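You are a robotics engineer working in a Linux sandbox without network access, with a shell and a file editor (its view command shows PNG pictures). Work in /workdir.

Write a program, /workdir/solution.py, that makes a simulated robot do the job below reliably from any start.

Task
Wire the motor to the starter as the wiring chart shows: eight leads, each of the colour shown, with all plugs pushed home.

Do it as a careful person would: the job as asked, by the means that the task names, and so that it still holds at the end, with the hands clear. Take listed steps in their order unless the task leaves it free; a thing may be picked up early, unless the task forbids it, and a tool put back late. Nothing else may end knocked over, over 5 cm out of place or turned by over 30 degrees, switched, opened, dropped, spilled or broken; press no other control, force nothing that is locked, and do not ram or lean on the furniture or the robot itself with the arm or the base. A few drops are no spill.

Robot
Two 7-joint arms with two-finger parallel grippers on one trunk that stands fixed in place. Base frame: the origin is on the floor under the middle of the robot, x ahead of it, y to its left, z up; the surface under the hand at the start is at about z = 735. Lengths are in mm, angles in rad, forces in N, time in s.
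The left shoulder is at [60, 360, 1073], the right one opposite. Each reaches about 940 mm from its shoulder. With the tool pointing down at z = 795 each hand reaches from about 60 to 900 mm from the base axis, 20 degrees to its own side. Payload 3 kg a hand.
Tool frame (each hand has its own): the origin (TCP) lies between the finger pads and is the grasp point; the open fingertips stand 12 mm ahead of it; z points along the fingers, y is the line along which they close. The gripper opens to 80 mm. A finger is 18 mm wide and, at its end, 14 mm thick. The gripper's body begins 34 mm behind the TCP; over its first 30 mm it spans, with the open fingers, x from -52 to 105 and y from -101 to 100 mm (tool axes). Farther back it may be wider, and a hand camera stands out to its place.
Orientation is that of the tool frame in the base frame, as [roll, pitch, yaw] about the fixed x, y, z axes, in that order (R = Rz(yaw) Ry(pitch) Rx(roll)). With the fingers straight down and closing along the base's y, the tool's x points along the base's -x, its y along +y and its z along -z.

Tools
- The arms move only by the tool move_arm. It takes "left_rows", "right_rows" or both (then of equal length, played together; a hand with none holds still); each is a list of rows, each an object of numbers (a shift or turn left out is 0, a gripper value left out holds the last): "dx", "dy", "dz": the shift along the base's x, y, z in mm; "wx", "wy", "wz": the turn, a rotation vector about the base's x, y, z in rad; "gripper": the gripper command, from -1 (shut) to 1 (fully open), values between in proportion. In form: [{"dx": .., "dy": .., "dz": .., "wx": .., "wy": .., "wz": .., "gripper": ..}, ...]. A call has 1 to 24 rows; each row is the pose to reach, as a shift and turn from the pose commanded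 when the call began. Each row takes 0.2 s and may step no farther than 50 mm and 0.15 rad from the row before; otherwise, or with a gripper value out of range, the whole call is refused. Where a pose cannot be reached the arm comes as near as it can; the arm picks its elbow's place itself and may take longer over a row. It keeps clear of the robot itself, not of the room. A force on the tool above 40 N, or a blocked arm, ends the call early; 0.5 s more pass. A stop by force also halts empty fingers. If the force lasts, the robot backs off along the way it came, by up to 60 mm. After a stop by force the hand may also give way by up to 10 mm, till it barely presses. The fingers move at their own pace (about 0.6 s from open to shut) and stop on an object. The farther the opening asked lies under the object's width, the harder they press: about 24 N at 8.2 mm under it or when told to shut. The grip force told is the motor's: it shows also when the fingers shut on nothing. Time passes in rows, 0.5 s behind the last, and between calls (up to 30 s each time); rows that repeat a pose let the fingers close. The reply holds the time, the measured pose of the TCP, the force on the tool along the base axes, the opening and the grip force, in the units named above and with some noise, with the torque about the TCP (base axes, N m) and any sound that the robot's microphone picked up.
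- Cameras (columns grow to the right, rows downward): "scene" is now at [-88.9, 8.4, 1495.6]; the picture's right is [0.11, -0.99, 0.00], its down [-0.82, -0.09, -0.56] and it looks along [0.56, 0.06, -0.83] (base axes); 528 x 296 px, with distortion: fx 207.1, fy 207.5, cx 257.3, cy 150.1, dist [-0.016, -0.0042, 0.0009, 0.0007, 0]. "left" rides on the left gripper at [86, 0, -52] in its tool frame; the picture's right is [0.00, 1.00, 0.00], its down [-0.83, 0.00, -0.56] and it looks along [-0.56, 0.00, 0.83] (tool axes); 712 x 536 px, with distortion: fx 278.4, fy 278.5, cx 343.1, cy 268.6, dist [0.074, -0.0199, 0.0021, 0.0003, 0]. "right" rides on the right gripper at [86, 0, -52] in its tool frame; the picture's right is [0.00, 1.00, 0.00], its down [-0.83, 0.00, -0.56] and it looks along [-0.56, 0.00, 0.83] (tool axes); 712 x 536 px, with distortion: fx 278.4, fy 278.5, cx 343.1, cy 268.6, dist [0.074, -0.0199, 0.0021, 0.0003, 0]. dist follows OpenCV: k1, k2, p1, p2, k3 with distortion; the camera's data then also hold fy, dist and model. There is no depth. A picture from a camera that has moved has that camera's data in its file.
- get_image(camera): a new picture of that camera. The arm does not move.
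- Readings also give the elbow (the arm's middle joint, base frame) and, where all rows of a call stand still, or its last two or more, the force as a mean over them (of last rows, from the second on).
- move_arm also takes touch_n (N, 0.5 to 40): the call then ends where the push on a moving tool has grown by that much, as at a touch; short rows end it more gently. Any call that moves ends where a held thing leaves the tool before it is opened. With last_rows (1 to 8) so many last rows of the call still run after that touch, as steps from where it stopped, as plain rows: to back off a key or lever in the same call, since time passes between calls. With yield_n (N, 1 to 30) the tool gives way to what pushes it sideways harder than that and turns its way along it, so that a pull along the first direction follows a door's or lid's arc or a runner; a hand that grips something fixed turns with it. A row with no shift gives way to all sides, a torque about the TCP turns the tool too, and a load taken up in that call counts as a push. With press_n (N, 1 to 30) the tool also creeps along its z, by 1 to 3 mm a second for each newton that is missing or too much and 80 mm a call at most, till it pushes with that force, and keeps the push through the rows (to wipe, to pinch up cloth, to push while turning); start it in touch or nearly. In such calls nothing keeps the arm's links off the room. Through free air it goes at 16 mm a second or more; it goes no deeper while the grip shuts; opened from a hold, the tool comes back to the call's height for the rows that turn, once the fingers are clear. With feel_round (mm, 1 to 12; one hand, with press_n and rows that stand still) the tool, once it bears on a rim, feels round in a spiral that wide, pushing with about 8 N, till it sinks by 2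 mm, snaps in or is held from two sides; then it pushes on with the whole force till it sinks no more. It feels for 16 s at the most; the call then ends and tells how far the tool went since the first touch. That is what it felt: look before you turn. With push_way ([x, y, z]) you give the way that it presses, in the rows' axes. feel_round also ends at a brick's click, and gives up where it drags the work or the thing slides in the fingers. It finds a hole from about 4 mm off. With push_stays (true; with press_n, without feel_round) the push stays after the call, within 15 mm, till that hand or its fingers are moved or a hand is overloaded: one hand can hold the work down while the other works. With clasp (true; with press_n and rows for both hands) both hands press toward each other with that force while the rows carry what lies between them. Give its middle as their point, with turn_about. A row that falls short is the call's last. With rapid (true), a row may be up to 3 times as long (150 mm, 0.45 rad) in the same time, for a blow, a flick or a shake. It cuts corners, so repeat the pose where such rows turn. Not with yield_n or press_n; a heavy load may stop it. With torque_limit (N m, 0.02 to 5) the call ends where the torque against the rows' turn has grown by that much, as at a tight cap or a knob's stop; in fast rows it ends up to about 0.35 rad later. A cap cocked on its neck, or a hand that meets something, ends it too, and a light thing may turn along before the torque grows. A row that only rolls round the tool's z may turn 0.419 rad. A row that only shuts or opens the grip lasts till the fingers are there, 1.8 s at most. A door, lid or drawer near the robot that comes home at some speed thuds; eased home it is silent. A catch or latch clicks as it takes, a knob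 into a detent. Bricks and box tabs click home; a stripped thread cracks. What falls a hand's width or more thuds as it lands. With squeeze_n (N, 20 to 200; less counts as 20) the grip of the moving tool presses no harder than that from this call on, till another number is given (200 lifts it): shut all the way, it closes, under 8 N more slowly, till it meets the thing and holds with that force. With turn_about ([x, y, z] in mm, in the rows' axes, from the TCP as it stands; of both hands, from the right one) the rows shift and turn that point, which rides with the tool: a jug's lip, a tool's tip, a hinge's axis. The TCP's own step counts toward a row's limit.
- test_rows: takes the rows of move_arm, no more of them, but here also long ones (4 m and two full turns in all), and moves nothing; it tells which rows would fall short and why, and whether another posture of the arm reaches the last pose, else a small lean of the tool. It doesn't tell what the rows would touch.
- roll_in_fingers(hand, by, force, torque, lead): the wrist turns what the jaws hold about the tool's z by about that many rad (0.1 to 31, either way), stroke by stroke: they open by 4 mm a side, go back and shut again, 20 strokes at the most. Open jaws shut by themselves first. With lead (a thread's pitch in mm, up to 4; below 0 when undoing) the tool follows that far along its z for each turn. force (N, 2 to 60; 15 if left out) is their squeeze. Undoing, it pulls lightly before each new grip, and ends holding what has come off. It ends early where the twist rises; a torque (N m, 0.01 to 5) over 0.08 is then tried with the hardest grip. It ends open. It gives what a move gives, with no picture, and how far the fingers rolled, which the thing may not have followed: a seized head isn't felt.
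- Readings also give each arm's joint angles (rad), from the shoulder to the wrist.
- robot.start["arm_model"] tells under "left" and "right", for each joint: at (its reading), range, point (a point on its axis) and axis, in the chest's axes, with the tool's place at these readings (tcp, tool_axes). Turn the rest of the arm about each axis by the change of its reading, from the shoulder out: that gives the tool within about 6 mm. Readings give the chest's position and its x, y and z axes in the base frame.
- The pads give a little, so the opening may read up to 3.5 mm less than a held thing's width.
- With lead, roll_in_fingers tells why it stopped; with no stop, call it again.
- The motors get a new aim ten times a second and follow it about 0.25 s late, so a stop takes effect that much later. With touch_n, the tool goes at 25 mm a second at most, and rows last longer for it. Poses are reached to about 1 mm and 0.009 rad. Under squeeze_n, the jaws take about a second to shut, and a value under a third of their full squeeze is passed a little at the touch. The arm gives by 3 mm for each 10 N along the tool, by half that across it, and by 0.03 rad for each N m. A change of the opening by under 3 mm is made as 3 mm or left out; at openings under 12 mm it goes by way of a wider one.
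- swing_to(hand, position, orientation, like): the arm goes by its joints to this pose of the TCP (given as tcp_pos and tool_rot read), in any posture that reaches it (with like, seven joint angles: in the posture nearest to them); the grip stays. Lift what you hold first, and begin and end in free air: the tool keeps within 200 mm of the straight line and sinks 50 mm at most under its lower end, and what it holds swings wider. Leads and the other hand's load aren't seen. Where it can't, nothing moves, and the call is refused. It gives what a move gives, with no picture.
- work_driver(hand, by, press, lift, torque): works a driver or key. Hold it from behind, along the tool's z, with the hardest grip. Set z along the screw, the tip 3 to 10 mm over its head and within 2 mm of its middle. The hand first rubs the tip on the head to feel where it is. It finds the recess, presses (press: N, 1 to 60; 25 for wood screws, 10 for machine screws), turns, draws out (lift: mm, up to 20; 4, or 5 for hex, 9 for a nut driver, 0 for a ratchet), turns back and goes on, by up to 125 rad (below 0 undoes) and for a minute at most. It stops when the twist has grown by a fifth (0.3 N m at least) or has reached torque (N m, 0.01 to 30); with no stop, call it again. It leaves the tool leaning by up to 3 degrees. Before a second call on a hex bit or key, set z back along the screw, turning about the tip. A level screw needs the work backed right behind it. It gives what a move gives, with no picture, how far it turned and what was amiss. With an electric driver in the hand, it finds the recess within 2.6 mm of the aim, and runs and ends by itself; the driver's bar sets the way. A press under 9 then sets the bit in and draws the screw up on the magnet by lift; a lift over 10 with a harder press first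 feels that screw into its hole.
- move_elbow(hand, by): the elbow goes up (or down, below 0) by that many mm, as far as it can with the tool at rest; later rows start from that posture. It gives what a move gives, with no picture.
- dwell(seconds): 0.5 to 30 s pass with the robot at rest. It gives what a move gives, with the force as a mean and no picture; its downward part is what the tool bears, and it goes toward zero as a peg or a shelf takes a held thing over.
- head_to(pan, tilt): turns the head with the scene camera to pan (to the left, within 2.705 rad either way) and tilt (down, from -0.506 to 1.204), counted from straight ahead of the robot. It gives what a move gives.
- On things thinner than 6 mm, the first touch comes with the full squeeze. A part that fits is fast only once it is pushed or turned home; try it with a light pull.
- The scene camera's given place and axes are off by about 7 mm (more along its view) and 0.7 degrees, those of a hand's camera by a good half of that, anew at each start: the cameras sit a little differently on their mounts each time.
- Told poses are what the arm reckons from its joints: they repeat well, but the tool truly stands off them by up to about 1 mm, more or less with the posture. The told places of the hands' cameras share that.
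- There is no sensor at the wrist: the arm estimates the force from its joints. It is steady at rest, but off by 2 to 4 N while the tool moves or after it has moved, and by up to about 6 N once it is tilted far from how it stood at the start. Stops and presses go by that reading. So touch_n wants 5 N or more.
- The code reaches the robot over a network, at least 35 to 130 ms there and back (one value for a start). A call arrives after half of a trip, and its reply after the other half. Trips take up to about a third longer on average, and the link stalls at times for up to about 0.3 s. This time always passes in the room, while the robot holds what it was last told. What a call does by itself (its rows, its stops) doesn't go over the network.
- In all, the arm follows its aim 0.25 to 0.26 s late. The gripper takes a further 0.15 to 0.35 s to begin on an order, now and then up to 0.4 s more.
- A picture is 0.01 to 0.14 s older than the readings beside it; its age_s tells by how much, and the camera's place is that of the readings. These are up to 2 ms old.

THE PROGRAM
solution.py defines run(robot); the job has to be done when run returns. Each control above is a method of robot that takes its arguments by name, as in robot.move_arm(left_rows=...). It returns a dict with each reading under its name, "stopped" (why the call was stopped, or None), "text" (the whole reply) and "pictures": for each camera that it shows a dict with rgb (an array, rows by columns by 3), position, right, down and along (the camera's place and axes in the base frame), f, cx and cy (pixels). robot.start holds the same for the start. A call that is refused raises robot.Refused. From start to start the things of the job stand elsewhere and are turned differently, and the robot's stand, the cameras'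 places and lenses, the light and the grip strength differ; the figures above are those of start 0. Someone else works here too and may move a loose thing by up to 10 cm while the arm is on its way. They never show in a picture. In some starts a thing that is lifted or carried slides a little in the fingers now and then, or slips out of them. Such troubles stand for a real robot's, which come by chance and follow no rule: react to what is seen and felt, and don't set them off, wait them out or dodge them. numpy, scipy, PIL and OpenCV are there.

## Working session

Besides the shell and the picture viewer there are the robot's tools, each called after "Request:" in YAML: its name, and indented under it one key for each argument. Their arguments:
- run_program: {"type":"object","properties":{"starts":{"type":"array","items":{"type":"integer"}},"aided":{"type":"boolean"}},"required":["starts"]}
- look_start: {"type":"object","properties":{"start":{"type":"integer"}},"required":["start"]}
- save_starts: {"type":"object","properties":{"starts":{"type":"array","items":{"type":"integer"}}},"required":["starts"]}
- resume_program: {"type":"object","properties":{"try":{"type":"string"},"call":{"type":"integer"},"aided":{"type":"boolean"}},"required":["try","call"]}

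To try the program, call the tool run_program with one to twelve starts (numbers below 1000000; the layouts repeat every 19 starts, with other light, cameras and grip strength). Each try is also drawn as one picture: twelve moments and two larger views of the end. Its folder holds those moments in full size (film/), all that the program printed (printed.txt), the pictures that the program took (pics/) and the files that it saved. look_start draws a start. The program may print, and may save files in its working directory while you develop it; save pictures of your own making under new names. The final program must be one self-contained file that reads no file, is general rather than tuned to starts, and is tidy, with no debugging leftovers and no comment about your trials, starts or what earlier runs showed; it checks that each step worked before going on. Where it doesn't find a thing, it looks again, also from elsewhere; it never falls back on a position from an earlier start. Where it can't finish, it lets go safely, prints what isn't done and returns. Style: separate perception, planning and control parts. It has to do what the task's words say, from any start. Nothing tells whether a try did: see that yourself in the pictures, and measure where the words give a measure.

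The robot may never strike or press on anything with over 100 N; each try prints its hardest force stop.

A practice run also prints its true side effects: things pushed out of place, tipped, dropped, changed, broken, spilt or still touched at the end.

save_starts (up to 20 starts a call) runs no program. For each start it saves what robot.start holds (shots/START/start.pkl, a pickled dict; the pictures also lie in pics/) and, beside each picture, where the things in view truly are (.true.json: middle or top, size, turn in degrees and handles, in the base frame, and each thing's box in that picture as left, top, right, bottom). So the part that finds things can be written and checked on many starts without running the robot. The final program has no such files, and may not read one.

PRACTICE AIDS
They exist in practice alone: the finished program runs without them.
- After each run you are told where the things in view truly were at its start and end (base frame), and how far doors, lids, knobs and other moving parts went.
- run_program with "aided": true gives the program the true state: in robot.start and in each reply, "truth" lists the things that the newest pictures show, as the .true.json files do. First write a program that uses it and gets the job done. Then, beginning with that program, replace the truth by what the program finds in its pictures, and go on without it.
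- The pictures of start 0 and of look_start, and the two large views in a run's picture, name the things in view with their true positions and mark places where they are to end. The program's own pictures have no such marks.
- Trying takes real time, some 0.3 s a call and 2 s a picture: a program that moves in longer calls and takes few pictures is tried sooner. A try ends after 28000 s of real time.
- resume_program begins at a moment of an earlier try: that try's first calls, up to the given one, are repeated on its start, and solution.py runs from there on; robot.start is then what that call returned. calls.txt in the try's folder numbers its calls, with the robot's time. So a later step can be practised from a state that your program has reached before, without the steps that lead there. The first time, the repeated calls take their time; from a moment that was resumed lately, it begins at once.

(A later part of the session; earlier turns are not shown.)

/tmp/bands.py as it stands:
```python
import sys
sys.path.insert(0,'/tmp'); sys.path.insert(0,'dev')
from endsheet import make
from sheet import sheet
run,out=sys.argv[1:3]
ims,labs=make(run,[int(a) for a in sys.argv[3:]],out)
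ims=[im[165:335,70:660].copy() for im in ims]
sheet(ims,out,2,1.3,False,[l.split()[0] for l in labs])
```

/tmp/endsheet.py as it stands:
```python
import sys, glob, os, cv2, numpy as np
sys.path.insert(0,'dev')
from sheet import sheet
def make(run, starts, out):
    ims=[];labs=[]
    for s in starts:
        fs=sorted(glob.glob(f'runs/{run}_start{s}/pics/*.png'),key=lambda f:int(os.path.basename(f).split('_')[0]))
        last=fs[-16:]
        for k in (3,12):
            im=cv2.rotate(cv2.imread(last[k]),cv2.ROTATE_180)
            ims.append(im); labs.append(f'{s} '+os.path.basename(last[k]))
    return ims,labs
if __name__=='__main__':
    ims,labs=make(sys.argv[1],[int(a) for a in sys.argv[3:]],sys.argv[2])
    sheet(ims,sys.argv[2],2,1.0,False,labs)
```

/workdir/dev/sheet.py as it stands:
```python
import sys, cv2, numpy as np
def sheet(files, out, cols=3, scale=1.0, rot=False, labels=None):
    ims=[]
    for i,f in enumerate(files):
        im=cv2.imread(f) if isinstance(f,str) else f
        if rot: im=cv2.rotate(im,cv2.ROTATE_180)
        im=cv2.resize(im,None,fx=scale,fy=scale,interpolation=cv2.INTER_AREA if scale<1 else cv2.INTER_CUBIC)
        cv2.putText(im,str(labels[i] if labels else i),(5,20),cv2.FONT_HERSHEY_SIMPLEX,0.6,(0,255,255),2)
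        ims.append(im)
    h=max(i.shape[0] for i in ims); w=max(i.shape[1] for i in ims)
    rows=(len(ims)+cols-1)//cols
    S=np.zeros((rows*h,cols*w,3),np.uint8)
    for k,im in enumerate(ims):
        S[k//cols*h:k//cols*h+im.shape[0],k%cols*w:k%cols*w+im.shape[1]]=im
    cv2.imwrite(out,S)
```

View /tmp/end_b.png

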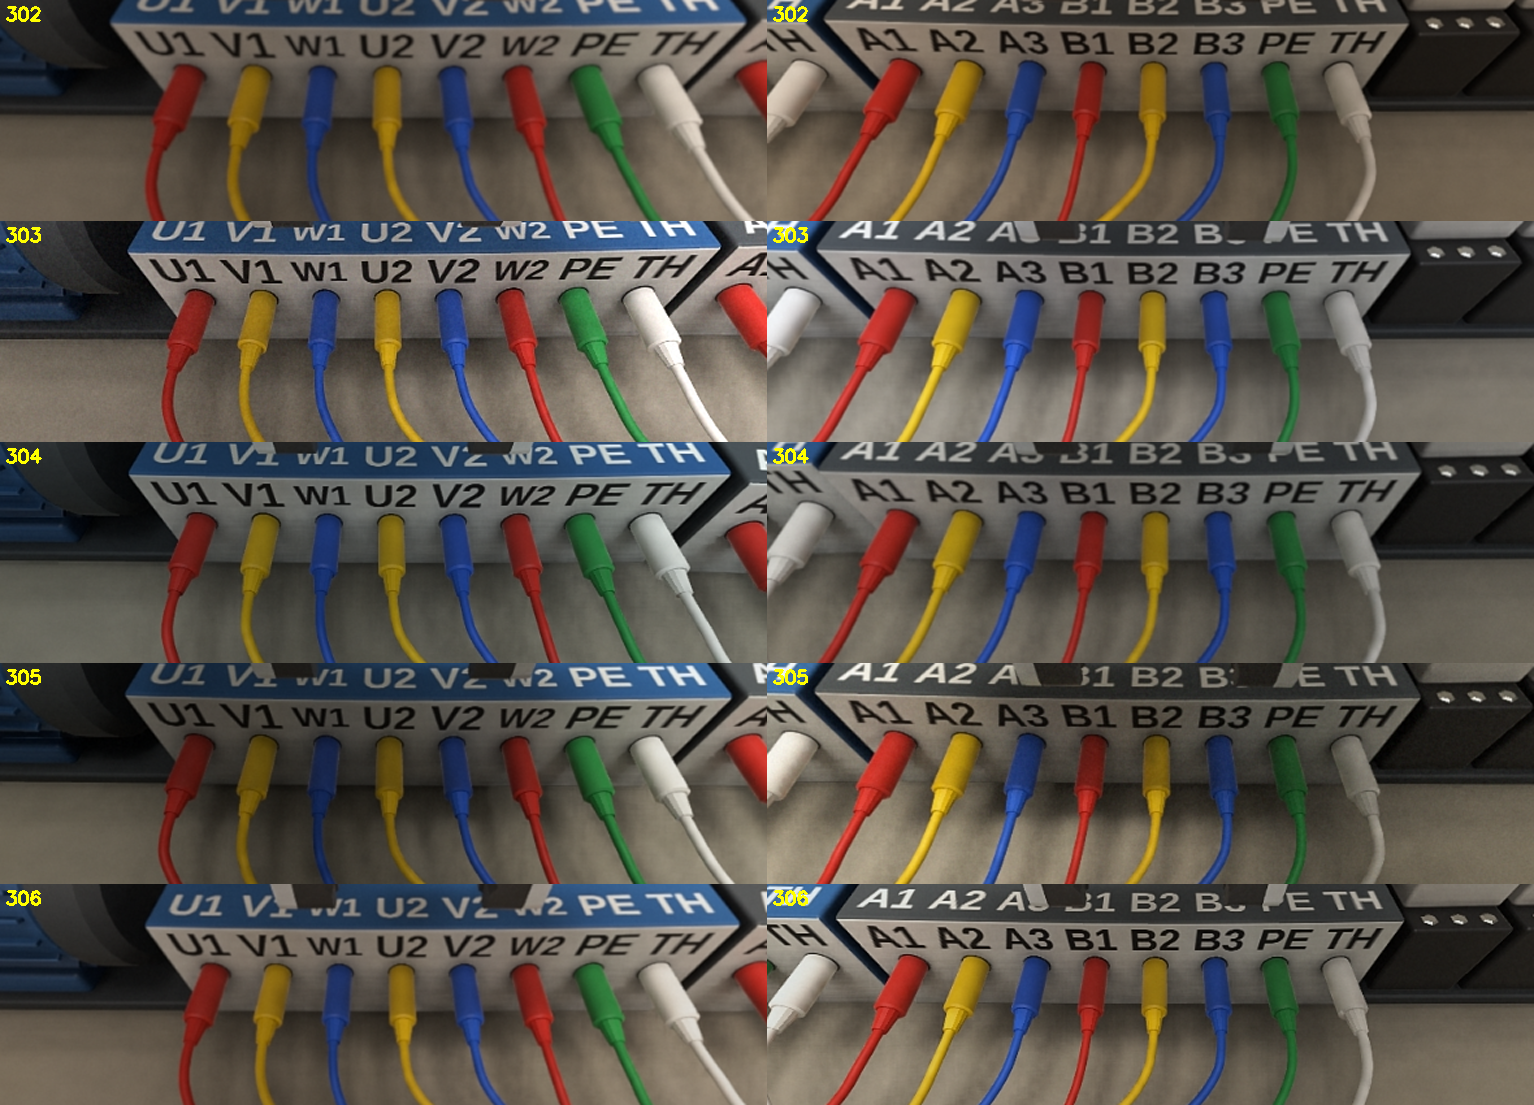

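View /tmp/end_c.png

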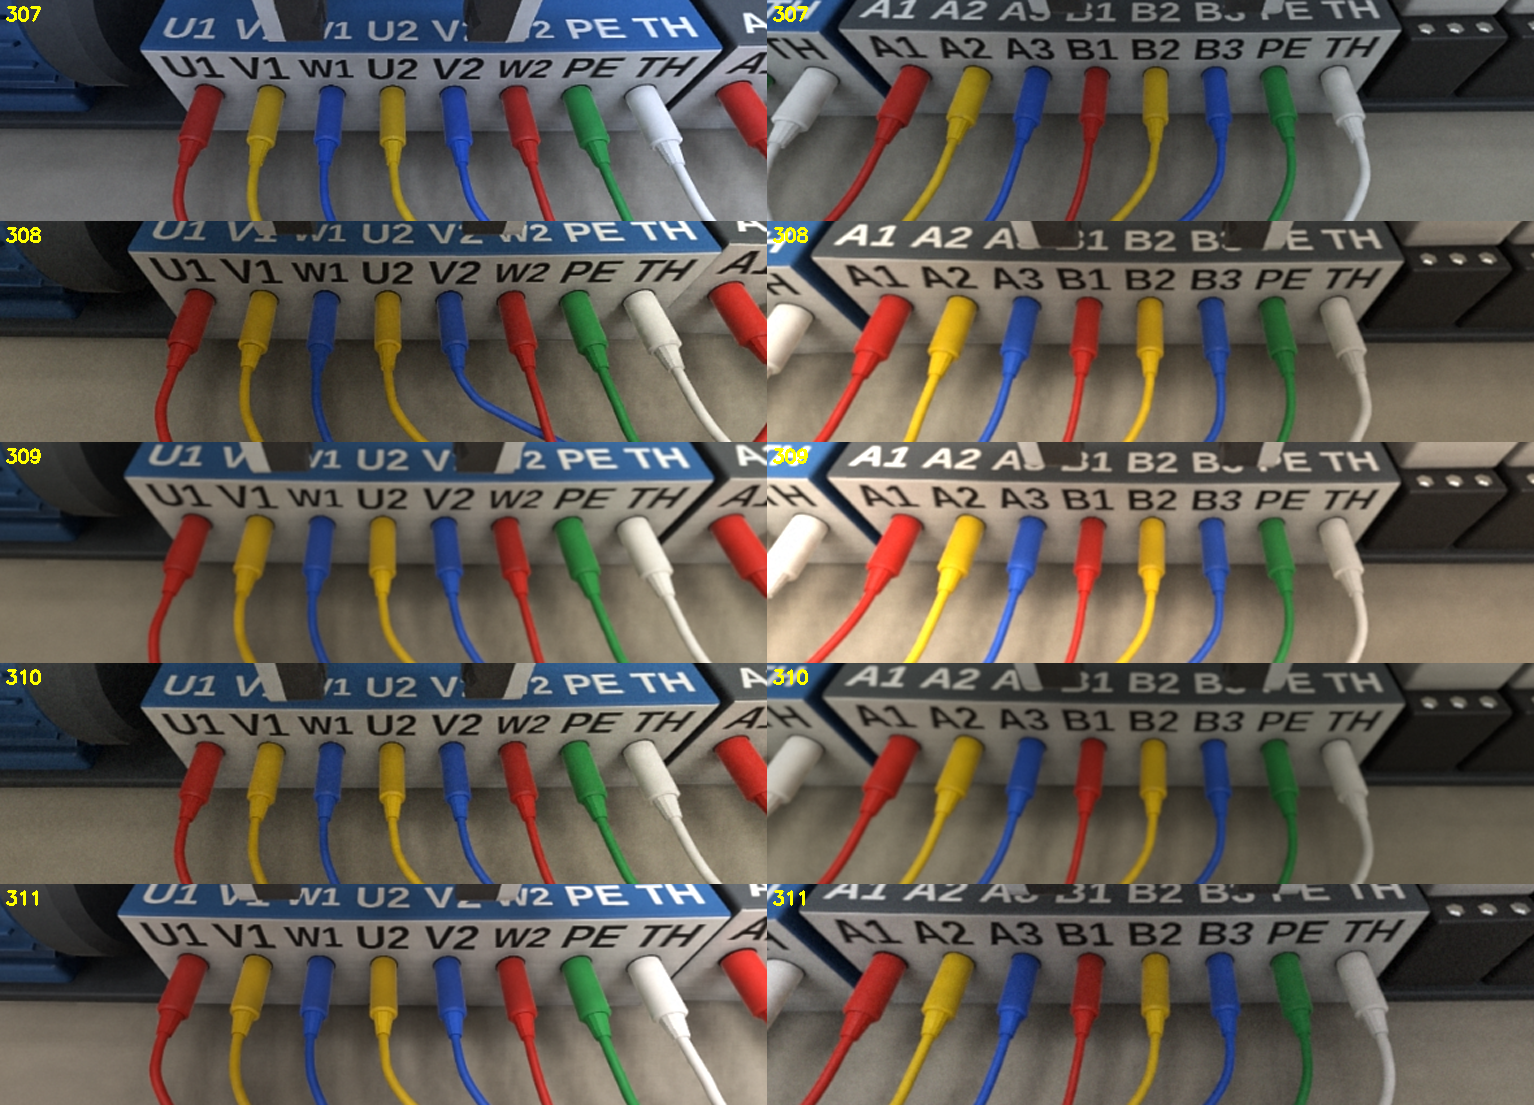

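Request:
run_program:
  starts: [312,313,314,315,316,317,318,319,320,321,322,323]
  aided: false

```text
start 312: the program ran to its end; ended at 1202 s after 921 calls; force stops 0; side effects: none; picture: runs/041_start312/film.png
truly, at the start (base frame, mm): red patch lead middle [487.0, 349.0, 738.0]; red plug middle [601.0, 384.0, 741.0], turned 89.0 degrees; red plug middle [601.0, 312.0, 741.0], turned 89.0 degrees; yellow patch lead middle [457.0, -234.0, 737.0]; yellow plug middle [575.0, -214.0, 741.0], turned 82.0 degrees; yellow plug middle [565.0, -285.0, 741.0], turned 82.0 degrees; blue patch lead middle [514.0, 310.0, 738.0]; blue plug middle [627.0, 347.0, 741.0], turned 90.0 degrees; blue plug middle [627.0, 275.0, 741.0], turned 90.0 degrees; yellow patch lead middle [473.0, 202.0, 738.0]; yellow plug middle [586.0, 242.0, 741.0], turned 92.0 degrees; yellow plug middle [588.0, 170.0, 741.0], turned 92.0 degrees; blue patch lead middle [420.0, 57.0, 738.0]; blue plug middle [540.0, 67.0, 741.0], turned 78.0 degrees; blue plug middle [523.0, -3.0, 741.0], turned 77.0 degrees; red patch lead middle [447.0, -74.0, 737.0]
truly, at the end (base frame, mm): red patch lead middle [568.0, 245.0, 751.0]; red plug middle [661.0, 119.0, 769.0], turned 89.0 degrees; yellow patch lead middle [576.0, 140.0, 756.0]; yellow plug middle [660.0, -1.0, 769.0], turned 89.0 degrees; blue patch lead middle [578.0, 111.0, 751.0]; blue plug middle [660.0, 252.0, 769.0], turned 90.0 degrees; blue plug middle [660.0, -31.0, 769.0], turned 89.0 degrees; yellow patch lead middle [569.0, 216.0, 750.0]; yellow plug middle [660.0, 89.0, 769.0], turned 89.0 degrees; blue patch lead middle [567.0, 184.0, 754.0]; blue plug middle [660.0, 59.0, 769.0], turned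 89.0 degrees; red patch lead middle [557.0, 126.0, 750.0]; red plug middle [660.0, 222.0, 769.0], turned 90.0 degrees; red plug middle [660.0, 29.0, 769.0], turned 89.0 degrees; green patch lead middle [568.0, 66.0, 751.0]; green plug middle [660.0, 192.0, 769.0], turned 90.0 degrees
All eight leads are wired as the chart shows, with all plugs home.

start 313: the program ran to its end; ended at 1336 s after 985 calls; force stops 0; side effects: none; picture: runs/041_start313/film.png
truly, at the start (base frame, mm): red patch lead middle [348.0, 339.0, 737.0]; red plug middle [467.0, 349.0, 741.0], turned 77.0 degrees; red plug middle [451.0, 278.0, 741.0], turned 77.0 degrees; yellow patch lead middle [308.0, -323.0, 736.0]; yellow plug middle [427.0, -330.0, 741.0], turned 69.0 degrees; yellow plug middle [401.0, -397.0, 741.0], turned 69.0 degrees; blue patch lead middle [397.0, 210.0, 738.0]; blue plug middle [513.0, 240.0, 741.0], turned 87.0 degrees; blue plug middle [509.0, 168.0, 741.0], turned 87.0 degrees; yellow patch lead middle [350.0, 74.0, 738.0]; yellow plug middle [454.0, 122.0, 741.0], turned 97.0 degrees; yellow plug middle [473.0, 52.0, 741.0], turned 92.0 degrees; blue patch lead middle [330.0, -113.0, 737.0]; blue plug middle [450.0, -114.0, 741.0], turned 72.0 degrees; blue plug middle [428.0, -182.0, 741.0], turned 72.0 degrees; red patch lead middle [377.0, -269.0, 738.0]
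truly, at the end (base frame, mm): red patch lead middle [468.0, 145.0, 751.0]; red plug middle [561.0, 19.0, 769.0], turned 89.0 degrees; yellow patch lead middle [478.0, 39.0, 752.0]; yellow plug middle [560.0, 182.0, 769.0], turned 90.0 degrees; yellow plug middle [560.0, -101.0, 769.0], turned 89.0 degrees; blue patch lead middle [469.0, 87.0, 748.0]; blue plug middle [559.0, 212.0, 769.0], turned 90.0 degrees; blue plug middle [561.0, -41.0, 769.0], turned 89.0 degrees; yellow patch lead middle [469.0, 115.0, 751.0]; yellow plug middle [559.0, 242.0, 769.0], turned 90.0 degrees; yellow plug middle [561.0, -11.0, 769.0], turned 89.0 degrees; blue patch lead middle [477.0, 11.0, 759.0]; blue plug middle [560.0, 152.0, 769.0], turned 90.0 degrees; blue plug middle [560.0, -131.0, 769.0], turned 89.0 degrees; red patch lead middle [470.0, 29.0, 762.0]; red plug middle [560.0, -71.0, 769.0], turned 89.0 degrees
Trying again: a red plug left the fingers.
Trying again: a green plug left the fingers.
All eight leads are wired as the chart shows, with all plugs home.

start 314: the program ran to its end; ended at 1194 s after 941 calls; force stops 0; side effects: none; picture: runs/041_start314/film.png
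truly, at the start (base frame, mm): red patch lead middle [356.0, 400.0, 738.0]; red plug middle [482.0, 393.0, 741.0], turned 71.0 degrees; red plug middle [433.0, 305.0, 741.0], turned 58.0 degrees; yellow patch lead middle [334.0, -214.0, 737.0]; yellow plug middle [453.0, -224.0, 741.0], turned 68.0 degrees; yellow plug middle [425.0, -290.0, 741.0], turned 68.0 degrees; blue patch lead middle [413.0, 310.0, 738.0]; blue plug middle [527.0, 347.0, 741.0], turned 91.0 degrees; blue plug middle [527.0, 275.0, 741.0], turned 90.0 degrees; yellow patch lead middle [382.0, 195.0, 738.0]; yellow plug middle [494.0, 237.0, 741.0], turned 93.0 degrees; yellow plug middle [498.0, 165.0, 741.0], turned 93.0 degrees; blue patch lead middle [346.0, -68.0, 738.0]; blue plug middle [435.0, 14.0, 741.0], turned 115.0 degrees; blue plug middle [463.0, -52.0, 741.0], turned 117.0 degrees; red patch lead middle [397.0, -115.0, 738.0]
truly, at the end (base frame, mm): red patch lead middle [468.0, 244.0, 751.0]; red plug middle [560.0, 118.0, 769.0], turned 89.0 degrees; yellow patch lead middle [476.0, 140.0, 757.0]; yellow plug middle [560.0, -1.0, 769.0], turned 89.0 degrees; blue patch lead middle [469.0, 185.0, 749.0]; blue plug middle [560.0, 58.0, 769.0], turned 89.0 degrees; yellow patch lead middle [468.0, 214.0, 752.0]; yellow plug middle [560.0, 88.0, 769.0], turned 89.0 degrees; blue patch lead middle [478.0, 110.0, 751.0]; blue plug middle [560.0, 252.0, 769.0], turned 91.0 degrees; blue plug middle [560.0, -32.0, 769.0], turned 90.0 degrees; red patch lead middle [457.0, 125.0, 749.0]; red plug middle [560.0, 222.0, 769.0], turned 90.0 degrees; red plug middle [560.0, 29.0, 769.0], turned 89.0 degrees; green patch lead middle [467.0, 66.0, 753.0]; green plug middle [560.0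, 192.0, 769.0], turned 90.0 degrees
Trying again: a green plug left the fingers.
All eight leads are wired as the chart shows, with all plugs home.

start 315: the program ran to its end; ended at 1477 s after 1156 calls; force stops 0; side effects: none; picture: runs/041_start315/film.png
truly, at the start (base frame, mm): red patch lead middle [489.0, 383.0, 738.0]; red plug middle [607.0, 360.0, 741.0], turned 61.0 degrees; red plug middle [572.0, 297.0, 741.0], turned 61.0 degrees; yellow patch lead middle [435.0, -319.0, 737.0]; yellow plug middle [553.0, -303.0, 741.0], turned 81.0 degrees; yellow plug middle [541.0, -373.0, 741.0], turned 81.0 degrees; blue patch lead middle [490.0, 246.0, 738.0]; blue plug middle [609.0, 251.0, 741.0], turned 75.0 degrees; blue plug middle [590.0, 181.0, 741.0], turned 75.0 degrees; yellow patch lead middle [484.0, 111.0, 738.0]; yellow plug middle [600.0, 141.0, 741.0], turned 87.0 degrees; yellow plug middle [596.0, 69.0, 741.0], turned 87.0 degrees; blue patch lead middle [410.0, -66.0, 737.0]; blue plug middle [528.0, -41.0, 741.0], turned 91.0 degrees; blue plug middle [518.0, -108.0, 741.0], turned 83.0 degrees; red patch lead middle [503.0, -223.0, 738.0]
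truly, at the end (base frame, mm): red patch lead middle [574.0, 150.0, 749.0]; red plug middle [667.0, 21.0, 769.0], turned 87.0 degrees; yellow patch lead middle [588.0, 133.0, 754.0]; yellow plug middle [666.0, -9.0, 769.0], turned 88.0 degrees; blue patch lead middle [582.0, 17.0, 750.0]; blue plug middle [663.0, 159.0, 769.0], turned 91.0 degrees; blue plug middle [662.0, -129.0, 769.0], turned 88.0 degrees; yellow patch lead middle [581.0, 45.0, 755.0]; yellow plug middle [663.0, 189.0, 769.0], turned 91.0 degrees; yellow plug middle [663.0, -99.0, 769.0], turned 87.0 degrees; blue patch lead middle [572.0, 88.0, 753.0]; blue plug middle [662.0, 219.0, 769.0], turned 91.0 degrees; blue plug middle [665.0, -39.0, 769.0], turned 88.0 degrees; red patch lead middle [562.0, 30.0, 748.0]; red plug middle [664.0, 129.0, 769.0], turned 91.0 degrees; red plug middle [664.0, -69.0, 769.0], turned 88.0 degrees
All eight leads are wired as the chart shows, with all plugs home.

start 316: the program ran to its end; ended at 1206 s after 931 calls; force stops 0; side effects: none; picture: runs/041_start316/film.png
truly, at the start (base frame, mm): red patch lead middle [561.0, 376.0, 738.0]; red plug middle [678.0, 408.0, 741.0], turned 88.0 degrees; red plug middle [671.0, 335.0, 741.0], turned 91.0 degrees; yellow patch lead middle [487.0, -355.0, 737.0]; yellow plug middle [569.0, -268.0, 741.0], turned 120.0 degrees; yellow plug middle [604.0, -330.0, 741.0], turned 120.0 degrees; blue patch lead middle [547.0, 247.0, 738.0]; blue plug middle [659.0, 287.0, 741.0], turned 92.0 degrees; blue plug middle [662.0, 214.0, 741.0], turned 92.0 degrees; yellow patch lead middle [451.0, 195.0, 735.0]; yellow plug middle [558.0, 248.0, 741.0], turned 99.0 degrees; yellow plug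 middle [569.0, 178.0, 741.0], turned 99.0 degrees; blue patch lead middle [476.0, -48.0, 737.0]; blue plug middle [594.0, -32.0, 741.0], turned 80.0 degrees; blue plug middle [582.0, -102.0, 741.0], turned 80.0 degrees; red patch lead middle [533.0, -190.0, 738.0]
truly, at the end (base frame, mm): red patch lead middle [607.0, 75.0, 750.0]; red plug middle [711.0, 172.0, 769.0], turned 91.0 degrees; red plug middle [711.0, -21.0, 769.0], turned 89.0 degrees; yellow patch lead middle [617.0, 164.0, 754.0]; yellow plug middle [711.0, 39.0, 769.0], turned 89.0 degrees; blue patch lead middle [619.0, 135.0, 749.0]; blue plug middle [711.0, 9.0, 769.0], turned 89.0 degrees; yellow patch lead middle [629.0, 90.0, 750.0]; yellow plug middle [710.0, 232.0, 769.0], turned 91.0 degrees; yellow plug middle [710.0, -51.0, 769.0], turned 89.0 degrees; blue patch lead middle [627.0, 60.0, 752.0]; blue plug middle [710.0, 201.0, 769.0], turned 91.0 degrees; blue plug middle [710.0, -81.0, 769.0], turned 89.0 degrees; red patch lead middle [618.0, 195.0, 752.0]; red plug middle [711.0, 69.0, 769.0], turned 89.0 degrees; green patch lead middle [617.0, 17.0, 754.0]
All eight leads are wired as the chart shows, with all plugs home.

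start 317: the program ran to its end; ended at 1337 s after 1022 calls; force stops 0; side effects: none; picture: runs/041_start317/film.png
truly, at the start (base frame, mm): red patch lead middle [490.0, 485.0, 738.0]; red plug middle [608.0, 463.0, 741.0], turned 61.0 degrees; red plug middle [573.0, 400.0, 741.0], turned 61.0 degrees; yellow patch lead middle [508.0, -292.0, 738.0]; yellow plug middle [623.0, -258.0, 741.0], turned 89.0 degrees; yellow plug middle [622.0, -330.0, 741.0], turned 89.0 degrees; blue patch lead middle [501.0, 314.0, 738.0]; blue plug middle [614.0, 352.0, 741.0], turned 91.0 degrees; blue plug middle [616.0, 280.0, 741.0], turned 91.0 degrees; yellow patch lead middle [413.0, 278.0, 737.0]; yellow plug middle [529.0, 306.0, 741.0], turned 87.0 degrees; yellow plug middle [524.0, 235.0, 741.0], turned 86.0 degrees; blue patch lead middle [506.0, 15.0, 738.0]; blue plug middle [625.0, 7.0, 741.0], turned 69.0 degrees; blue plug middle [599.0, -60.0, 741.0], turned 69.0 degrees; red patch lead middle [460.0, -122.0, 738.0]
truly, at the end (base frame, mm): red patch lead middle [568.0, 246.0, 754.0]; red plug middle [661.0, 118.0, 769.0], turned 89.0 degrees; yellow patch lead middle [576.0, 139.0, 757.0]; yellow plug middle [660.0, -1.0, 769.0], turned 89.0 degrees; blue patch lead middle [573.0, 189.0, 751.0]; blue plug middle [660.0, 58.0, 769.0], turned 89.0 degrees; yellow patch lead middle [569.0, 213.0, 749.0]; yellow plug middle [661.0, 89.0, 769.0], turned 89.0 degrees; blue patch lead middle [576.0, 110.0, 756.0]; blue plug middle [660.0, 252.0, 769.0], turned 91.0 degrees; blue plug middle [660.0, -31.0, 769.0], turned 89.0 degrees; red patch lead middle [557.0, 127.0, 750.0]; red plug middle [660.0, 222.0, 769.0], turned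 90.0 degrees; red plug middle [660.0, 29.0, 769.0], turned 89.0 degrees; green patch lead middle [567.0, 66.0, 757.0]; green plug middle [660.0, 192.0, 769.0], turned 90.0 degrees
All eight leads are wired as the chart shows, with all plugs home.

start 318: the program ran to its end; ended at 1337 s after 1009 calls; force stops 0; side effects: none; picture: runs/041_start318/film.png
truly, at the start (base frame, mm): red patch lead middle [364.0, 404.0, 738.0]; red plug middle [484.0, 393.0, 741.0], turned 68.0 degrees; red plug middle [455.0, 326.0, 741.0], turned 66.0 degrees; yellow patch lead middle [355.0, -278.0, 737.0]; yellow plug middle [462.0, -226.0, 741.0], turned 98.0 degrees; yellow plug middle [473.0, -297.0, 741.0], turned 98.0 degrees; blue patch lead middle [414.0, 311.0, 738.0]; blue plug middle [527.0, 347.0, 741.0], turned 90.0 degrees; blue plug middle [527.0, 275.0, 741.0], turned 90.0 degrees; yellow patch lead middle [385.0, 177.0, 738.0]; yellow plug middle [497.0, 223.0, 741.0], turned 96.0 degrees; yellow plug middle [501.0, 151.0, 741.0], turned 92.0 degrees; blue patch lead middle [291.0, -11.0, 734.0]; blue plug middle [408.0, 12.0, 741.0], turned 84.0 degrees; blue plug middle [400.0, -60.0, 741.0], turned 84.0 degrees; red patch lead middle [339.0, -158.0, 737.0]
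truly, at the end (base frame, mm): red patch lead middle [458.0, 126.0, 748.0]; red plug middle [560.0, 222.0, 769.0], turned 90.0 degrees; red plug middle [560.0, 29.0, 769.0], turned 89.0 degrees; yellow patch lead middle [476.0, 140.0, 758.0]; yellow plug middle [560.0, -1.0, 769.0], turned 89.0 degrees; blue patch lead middle [469.0, 184.0, 751.0]; blue plug middle [560.0, 59.0, 769.0], turned 89.0 degrees; yellow patch lead middle [469.0, 214.0, 750.0]; yellow plug middle [561.0, 89.0, 769.0], turned 89.0 degrees; blue patch lead middle [476.0, 111.0, 755.0]; blue plug middle [560.0, 252.0, 769.0], turned 91.0 degrees; blue plug middle [560.0, -31.0, 769.0], turned 89.0 degrees; red patch lead middle [469.0, 246.0, 751.0]; red plug middle [561.0, 119.0, 769.0], turned 89.0 degrees; green patch lead middle [467.0, 66.0, 753.0]; green plug middle [560.0, 192.0, 769.0], turned 90.0 degrees
Trying again: a red plug left the fingers.
Trying again: a blue plug lies out of the hand's reach.
All eight leads are wired as the chart shows, with all plugs home.

start 319: the program ran to its end; ended at 1175 s after 919 calls; force stops 0; side effects: none; picture: runs/041_start319/film.png
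truly, at the start (base frame, mm): red patch lead middle [468.0, 301.0, 738.0]; red plug middle [569.0, 364.0, 741.0], turned 104.0 degrees; red plug middle [587.0, 294.0, 741.0], turned 104.0 degrees; yellow patch lead middle [479.0, -315.0, 738.0]; yellow plug middle [599.0, -331.0, 741.0], turned 63.0 degrees; yellow plug middle [566.0, -395.0, 741.0], turned 63.0 degrees; blue patch lead middle [495.0, 199.0, 738.0]; blue plug middle [607.0, 239.0, 741.0], turned 92.0 degrees; blue plug middle [610.0, 167.0, 741.0], turned 92.0 degrees; yellow patch lead middle [510.0, 102.0, 738.0]; yellow plug middle [626.0, 131.0, 741.0], turned 86.0 degrees; yellow plug middle [622.0, 59.0, 741.0], turned 86.0 degrees; blue patch lead middle [455.0, -181.0, 738.0]; blue plug middle [533.0, -100.0, 741.0], turned 112.0 degrees; blue plug middle [582.0, -165.0, 741.0], turned 113.0 degrees; red patch lead middle [417.0, -206.0, 737.0]
truly, at the end (base frame, mm): red patch lead middle [567.0, 147.0, 752.0]; red plug middle [659.0, 19.0, 769.0], turned 89.0 degrees; yellow patch lead middle [577.0, 39.0, 753.0]; yellow plug middle [660.0, 182.0, 769.0], turned 90.0 degrees; yellow plug middle [660.0, -101.0, 769.0], turned 89.0 degrees; blue patch lead middle [568.0, 87.0, 751.0]; blue plug middle [659.0, 212.0, 769.0], turned 90.0 degrees; blue plug middle [660.0, -41.0, 769.0], turned 89.0 degrees; yellow patch lead middle [569.0, 116.0, 750.0]; yellow plug middle [659.0, 242.0, 769.0], turned 90.0 degrees; yellow plug middle [660.0, -11.0, 769.0], turned 89.0 degrees; blue patch lead middle [578.0, 10.0, 753.0]; blue plug middle [660.0, -131.0, 769.0], turned -91.0 degrees; blue plug middle [660.0, 152.0, 769.0], turned -90.0 degrees; red patch lead middle [556.0, 24.0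, 752.0]; red plug middle [660.0, 122.0, 769.0], turned 90.0 degrees
All eight leads are wired as the chart shows, with all plugs home.

start 320: the program ran to its end; ended at 1332 s after 977 calls; force stops 0; side effects: none; picture: runs/041_start320/film.png
truly, at the start (base frame, mm): red patch lead middle [435.0, 384.0, 738.0]; red plug middle [550.0, 417.0, 741.0], turned 88.0 degrees; red plug middle [548.0, 345.0, 741.0], turned 88.0 degrees; yellow patch lead middle [352.0, -361.0, 735.0]; yellow plug middle [447.0, -290.0, 741.0], turned 109.0 degrees; yellow plug middle [470.0, -357.0, 741.0], turned 109.0 degrees; blue patch lead middle [422.0, 247.0, 738.0]; blue plug middle [526.0, 306.0, 741.0], turned 102.0 degrees; blue plug middle [541.0, 236.0, 741.0], turned 102.0 degrees; yellow patch lead middle [430.0, 139.0, 738.0]; yellow plug middle [530.0, 191.0, 741.0], turned 99.0 degrees; yellow plug middle [554.0, 124.0, 741.0], turned 94.0 degrees; blue patch lead middle [401.0, -91.0, 737.0]; blue plug middle [512.0, -47.0, 741.0], turned 94.0 degrees; blue plug middle [517.0, -119.0, 741.0], turned 94.0 degrees; red patch lead middle [372.0, -177.0, 737.0]
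truly, at the end (base frame, mm): red patch lead middle [518.0, 194.0, 751.0]; red plug middle [611.0, 69.0, 769.0], turned 89.0 degrees; yellow patch lead middle [527.0, 90.0, 753.0]; yellow plug middle [610.0, 232.0, 769.0], turned 90.0 degrees; yellow plug middle [610.0, -51.0, 769.0], turned 89.0 degrees; blue patch lead middle [527.0, 62.0, 752.0]; blue plug middle [610.0, 202.0, 769.0], turned 91.0 degrees; blue plug middle [610.0, -81.0, 769.0], turned 89.0 degrees; yellow patch lead middle [519.0, 166.0, 749.0]; yellow plug middle [611.0, 39.0, 769.0], turned 89.0 degrees; blue patch lead middle [518.0, 136.0, 755.0]; blue plug middle [611.0, 9.0, 769.0], turned 89.0 degrees; red patch lead middle [507.0, 75.0, 751.0]; red plug middle [610.0, 172.0, 769.0], turned 90.0 degrees; red plug middle [610.0, -21.0, 769.0], turned 89.0 degrees; green patch lead middle [517.0, 16.0, 753.0]
Trying again: a white plug left the fingers.
All eight leads are wired as the chart shows, with all plugs home.

start 321: the program ran to its end; ended at 1197 s after 913 calls; force stops 0; side effects: none; picture: runs/041_start321/film.png
truly, at the start (base frame, mm): red patch lead middle [455.0, 316.0, 738.0]; red plug middle [574.0, 316.0, 741.0], turned 72.0 degrees; red plug middle [552.0, 247.0, 741.0], turned 72.0 degrees; yellow patch lead middle [445.0, -471.0, 738.0]; yellow plug middle [520.0, -377.0, 741.0], turned 124.0 degrees; yellow plug middle [560.0, -437.0, 741.0], turned 124.0 degrees; blue patch lead middle [431.0, 164.0, 738.0]; blue plug middle [545.0, 197.0, 741.0], turned 88.0 degrees; blue plug middle [543.0, 125.0, 741.0], turned 88.0 degrees; yellow patch lead middle [445.0, 59.0, 738.0]; yellow plug middle [563.0, 80.0, 741.0], turned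 83.0 degrees; yellow plug middle [554.0, 9.0, 741.0], turned 83.0 degrees; blue patch lead middle [437.0, -188.0, 738.0]; blue plug middle [545.0, -137.0, 741.0], turned 98.0 degrees; blue plug middle [555.0, -208.0, 741.0], turned 98.0 degrees; red patch lead middle [420.0, -279.0, 738.0]
truly, at the end (base frame, mm): red patch lead middle [517.0, 94.0, 752.0]; red plug middle [609.0, 221.0, 769.0], turned 91.0 degrees; red plug middle [610.0, -32.0, 769.0], turned 90.0 degrees; yellow patch lead middle [526.0, -9.0, 758.0]; yellow plug middle [610.0, 131.0, 769.0], turned 91.0 degrees; yellow plug middle [610.0, -151.0, 769.0], turned 89.0 degrees; blue patch lead middle [519.0, 36.0, 750.0]; blue plug middle [610.0, 161.0, 769.0], turned 91.0 degrees; blue plug middle [610.0, -92.0, 769.0], turned 89.0 degrees; yellow patch lead middle [519.0, 66.0, 748.0]; yellow plug middle [610.0, 191.0, 769.0], turned 91.0 degrees; yellow plug middle [610.0, -62.0, 769.0], turned 89.0 degrees; blue patch lead middle [528.0, -40.0, 750.0]; blue plug middle [610.0, 101.0, 769.0], turned 91.0 degrees; blue plug middle [610.0, -182.0, 769.0], turned 90.0 degrees; red patch lead middle [507.0, -26.0, 750.0]
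All eight leads are wired as the chart shows, with all plugs home.

start 322: the program ran to its end; ended at 1152 s after 886 calls; force stops 0; side effects: none; picture: runs/041_start322/film.png
truly, at the start (base frame, mm): red patch lead middle [465.0, 351.0, 738.0]; red plug middle [583.0, 372.0, 741.0], turned 83.0 degrees; red plug middle [573.0, 301.0, 741.0], turned 83.0 degrees; yellow patch lead middle [466.0, -285.0, 738.0]; yellow plug middle [581.0, -250.0, 741.0], turned 89.0 degrees; yellow plug middle [580.0, -322.0, 741.0], turned 89.0 degrees; blue patch lead middle [461.0, 189.0, 738.0]; blue plug middle [580.0, 241.0, 741.0], turned 105.0 degrees; blue plug middle [568.0, 161.0, 741.0], turned 94.0 degrees; yellow patch lead middle [448.0, 94.0, 737.0]; yellow plug middle [556.0, 120.0, 741.0], turned 83.0 degrees; yellow plug middle [567.0, 51.0, 741.0], turned 83.0 degrees; blue patch lead middle [429.0, -69.0, 739.0]; blue plug middle [548.0, -86.0, 741.0], turned 63.0 degrees; blue plug middle [514.0, -154.0, 741.0], turned 64.0 degrees; red patch lead middle [465.0, -150.0, 738.0]
truly, at the end (base frame, mm): red patch lead middle [569.0, 145.0, 751.0]; red plug middle [661.0, 19.0, 769.0], turned 89.0 degrees; yellow patch lead middle [567.0, 114.0, 755.0]; yellow plug middle [660.0, 242.0, 769.0], turned 90.0 degrees; yellow plug middle [661.0, -12.0, 769.0], turned 90.0 degrees; blue patch lead middle [578.0, 11.0, 751.0]; blue plug middle [660.0, 151.0, 769.0], turned 91.0 degrees; blue plug middle [660.0, -131.0, 769.0], turned 89.0 degrees; yellow patch lead middle [578.0, 40.0, 752.0]; yellow plug middle [660.0, 181.0, 769.0], turned 91.0 degrees; yellow plug middle [660.0, -101.0, 769.0], turned 89.0 degrees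; blue patch lead middle [568.0, 84.0, 754.0]; blue plug middle [660.0, 211.0, 769.0], turned 91.0 degrees; blue plug middle [660.0, -41.0, 769.0], turned 89.0 degrees; red patch lead middle [557.0, 24.0, 751.0]; red plug middle [661.0, 121.0, 769.0], turned 91.0 degrees
All eight leads are wired as the chart shows, with all plugs home.

start 323: the program ran to its end; ended at 1229 s after 945 calls; force stops 0; side effects: none; picture: runs/041_start323/film.png
truly, at the start (base frame, mm): red patch lead middle [356.0, 338.0, 739.0]; red plug middle [467.0, 382.0, 741.0], turned 94.0 degrees; red plug middle [471.0, 310.0, 741.0], turned 94.0 degrees; yellow patch lead middle [289.0, -204.0, 733.0]; yellow plug middle [395.0, -149.0, 741.0], turned 100.0 degrees; yellow plug middle [407.0, -219.0, 741.0], turned 100.0 degrees; blue patch lead middle [392.0, 290.0, 738.0]; blue plug middle [498.0, 344.0, 741.0], turned 99.0 degrees; blue plug middle [510.0, 273.0, 741.0], turned 99.0 degrees; yellow patch lead middle [374.0, 180.0, 738.0]; yellow plug middle [484.0, 227.0, 741.0], turned 96.0 degrees; yellow plug middle [491.0, 156.0, 741.0], turned 96.0 degrees; blue patch lead middle [323.0, -6.0, 737.0]; blue plug middle [410.0, 77.0, 741.0], turned 116.0 degrees; blue plug middle [441.0, 11.0, 741.0], turned 116.0 degrees; red patch lead middle [401.0, -122.0, 738.0]
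truly, at the end (base frame, mm): red patch lead middle [469.0, 245.0, 749.0]; red plug middle [559.0, 372.0, 769.0], turned 90.0 degrees; red plug middle [560.0, 118.0, 769.0], turned 89.0 degrees; yellow patch lead middle [477.0, 140.0, 754.0]; yellow plug middle [560.0, -2.0, 769.0], turned 89.0 degrees; blue patch lead middle [469.0, 185.0, 749.0]; blue plug middle [560.0, 58.0, 769.0], turned 89.0 degrees; yellow patch lead middle [468.0, 216.0, 751.0]; yellow plug middle [560.0, 88.0, 769.0], turned 89.0 degrees; blue patch lead middle [478.0, 110.0, 752.0]; blue plug middle [560.0, 252.0, 769.0], turned 90.0 degrees; blue plug middle [560.0, -32.0, 769.0], turned 89.0 degrees; red patch lead middle [456.0, 126.0, 752.0]; red plug middle [560.0, 222.0, 769.0], turned 90.0 degrees; red plug middle [560.0, 28.0, 769.0], turned 89.0 degrees; green patch lead middle [467.0, 67.0, 755.0]
All eight leads are wired as the chart shows, with all plugs home.
```

```bash
cd /workdir && python3 /tmp/bands.py 041 /tmp/end_d.png 312 313 314 315 316 317; python3 /tmp/bands.py 041 /tmp/end_e.png 318 319 320 321 322 323; head -5 runs/041_start313/calls.txt; for s in 313 314 318 320 315; do echo == $s; awk '{print $4}' runs/041_start$s/calls.txt | sort | uniq -c | tr '\n' ' '; echo; grep -v -E "^[0-9]+ [0-9.]+ s [a-z_]+$" runs/041_start$s/calls.txt | head; done; grep -n "left the fingers" -B12 -A4 solution.py | head -150
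```

```text
1 1.3 s move_arm
2 4.1 s move_arm
3 6.2 s move_arm
4 7.3 s dwell
5 7.4 s get_image
== 313
    215 dwell     215 get_image     531 move_arm      12 move_elbow      12 swing_to 
== 314
    208 dwell     208 get_image     509 move_arm       8 move_elbow       8 swing_to 
== 318
    221 dwell     221 get_image     545 move_arm      11 move_elbow      11 swing_to 
== 320
    214 dwell     214 get_image     529 move_arm      10 move_elbow      10 swing_to 
== 315
    265 dwell     265 get_image     616 move_arm       5 move_elbow       5 swing_to 
1134-    """A step did not work; the table has to be looked at anew."""
1135-
1136-
1137-class Hand(Arm):
1138-    """An arm that takes, lays and plugs in; held is the plug between its fingers, in the hand's frame."""
1139-    held = None
1140-
1141-    def go(self, waypoints, slack=8.0, **options):
1142-        """Moves through the waypoints and checks that the hand has arrived with what it held."""
1143-        unhindered = self.follow(waypoints, **options)
1144-        if self.held and self.gap < 7:
1145-            colour, self.held = self.held.colour, None
1146:            raise Mishap(f"a {colour} plug left the fingers")
1147-        if not (unhindered and self.is_at(*waypoints[-1], slack)):
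1148-            raise Mishap(f"the {self.name} hand did not get where it was sent")
1149-
1150-    def in_hand(self, plug):
```

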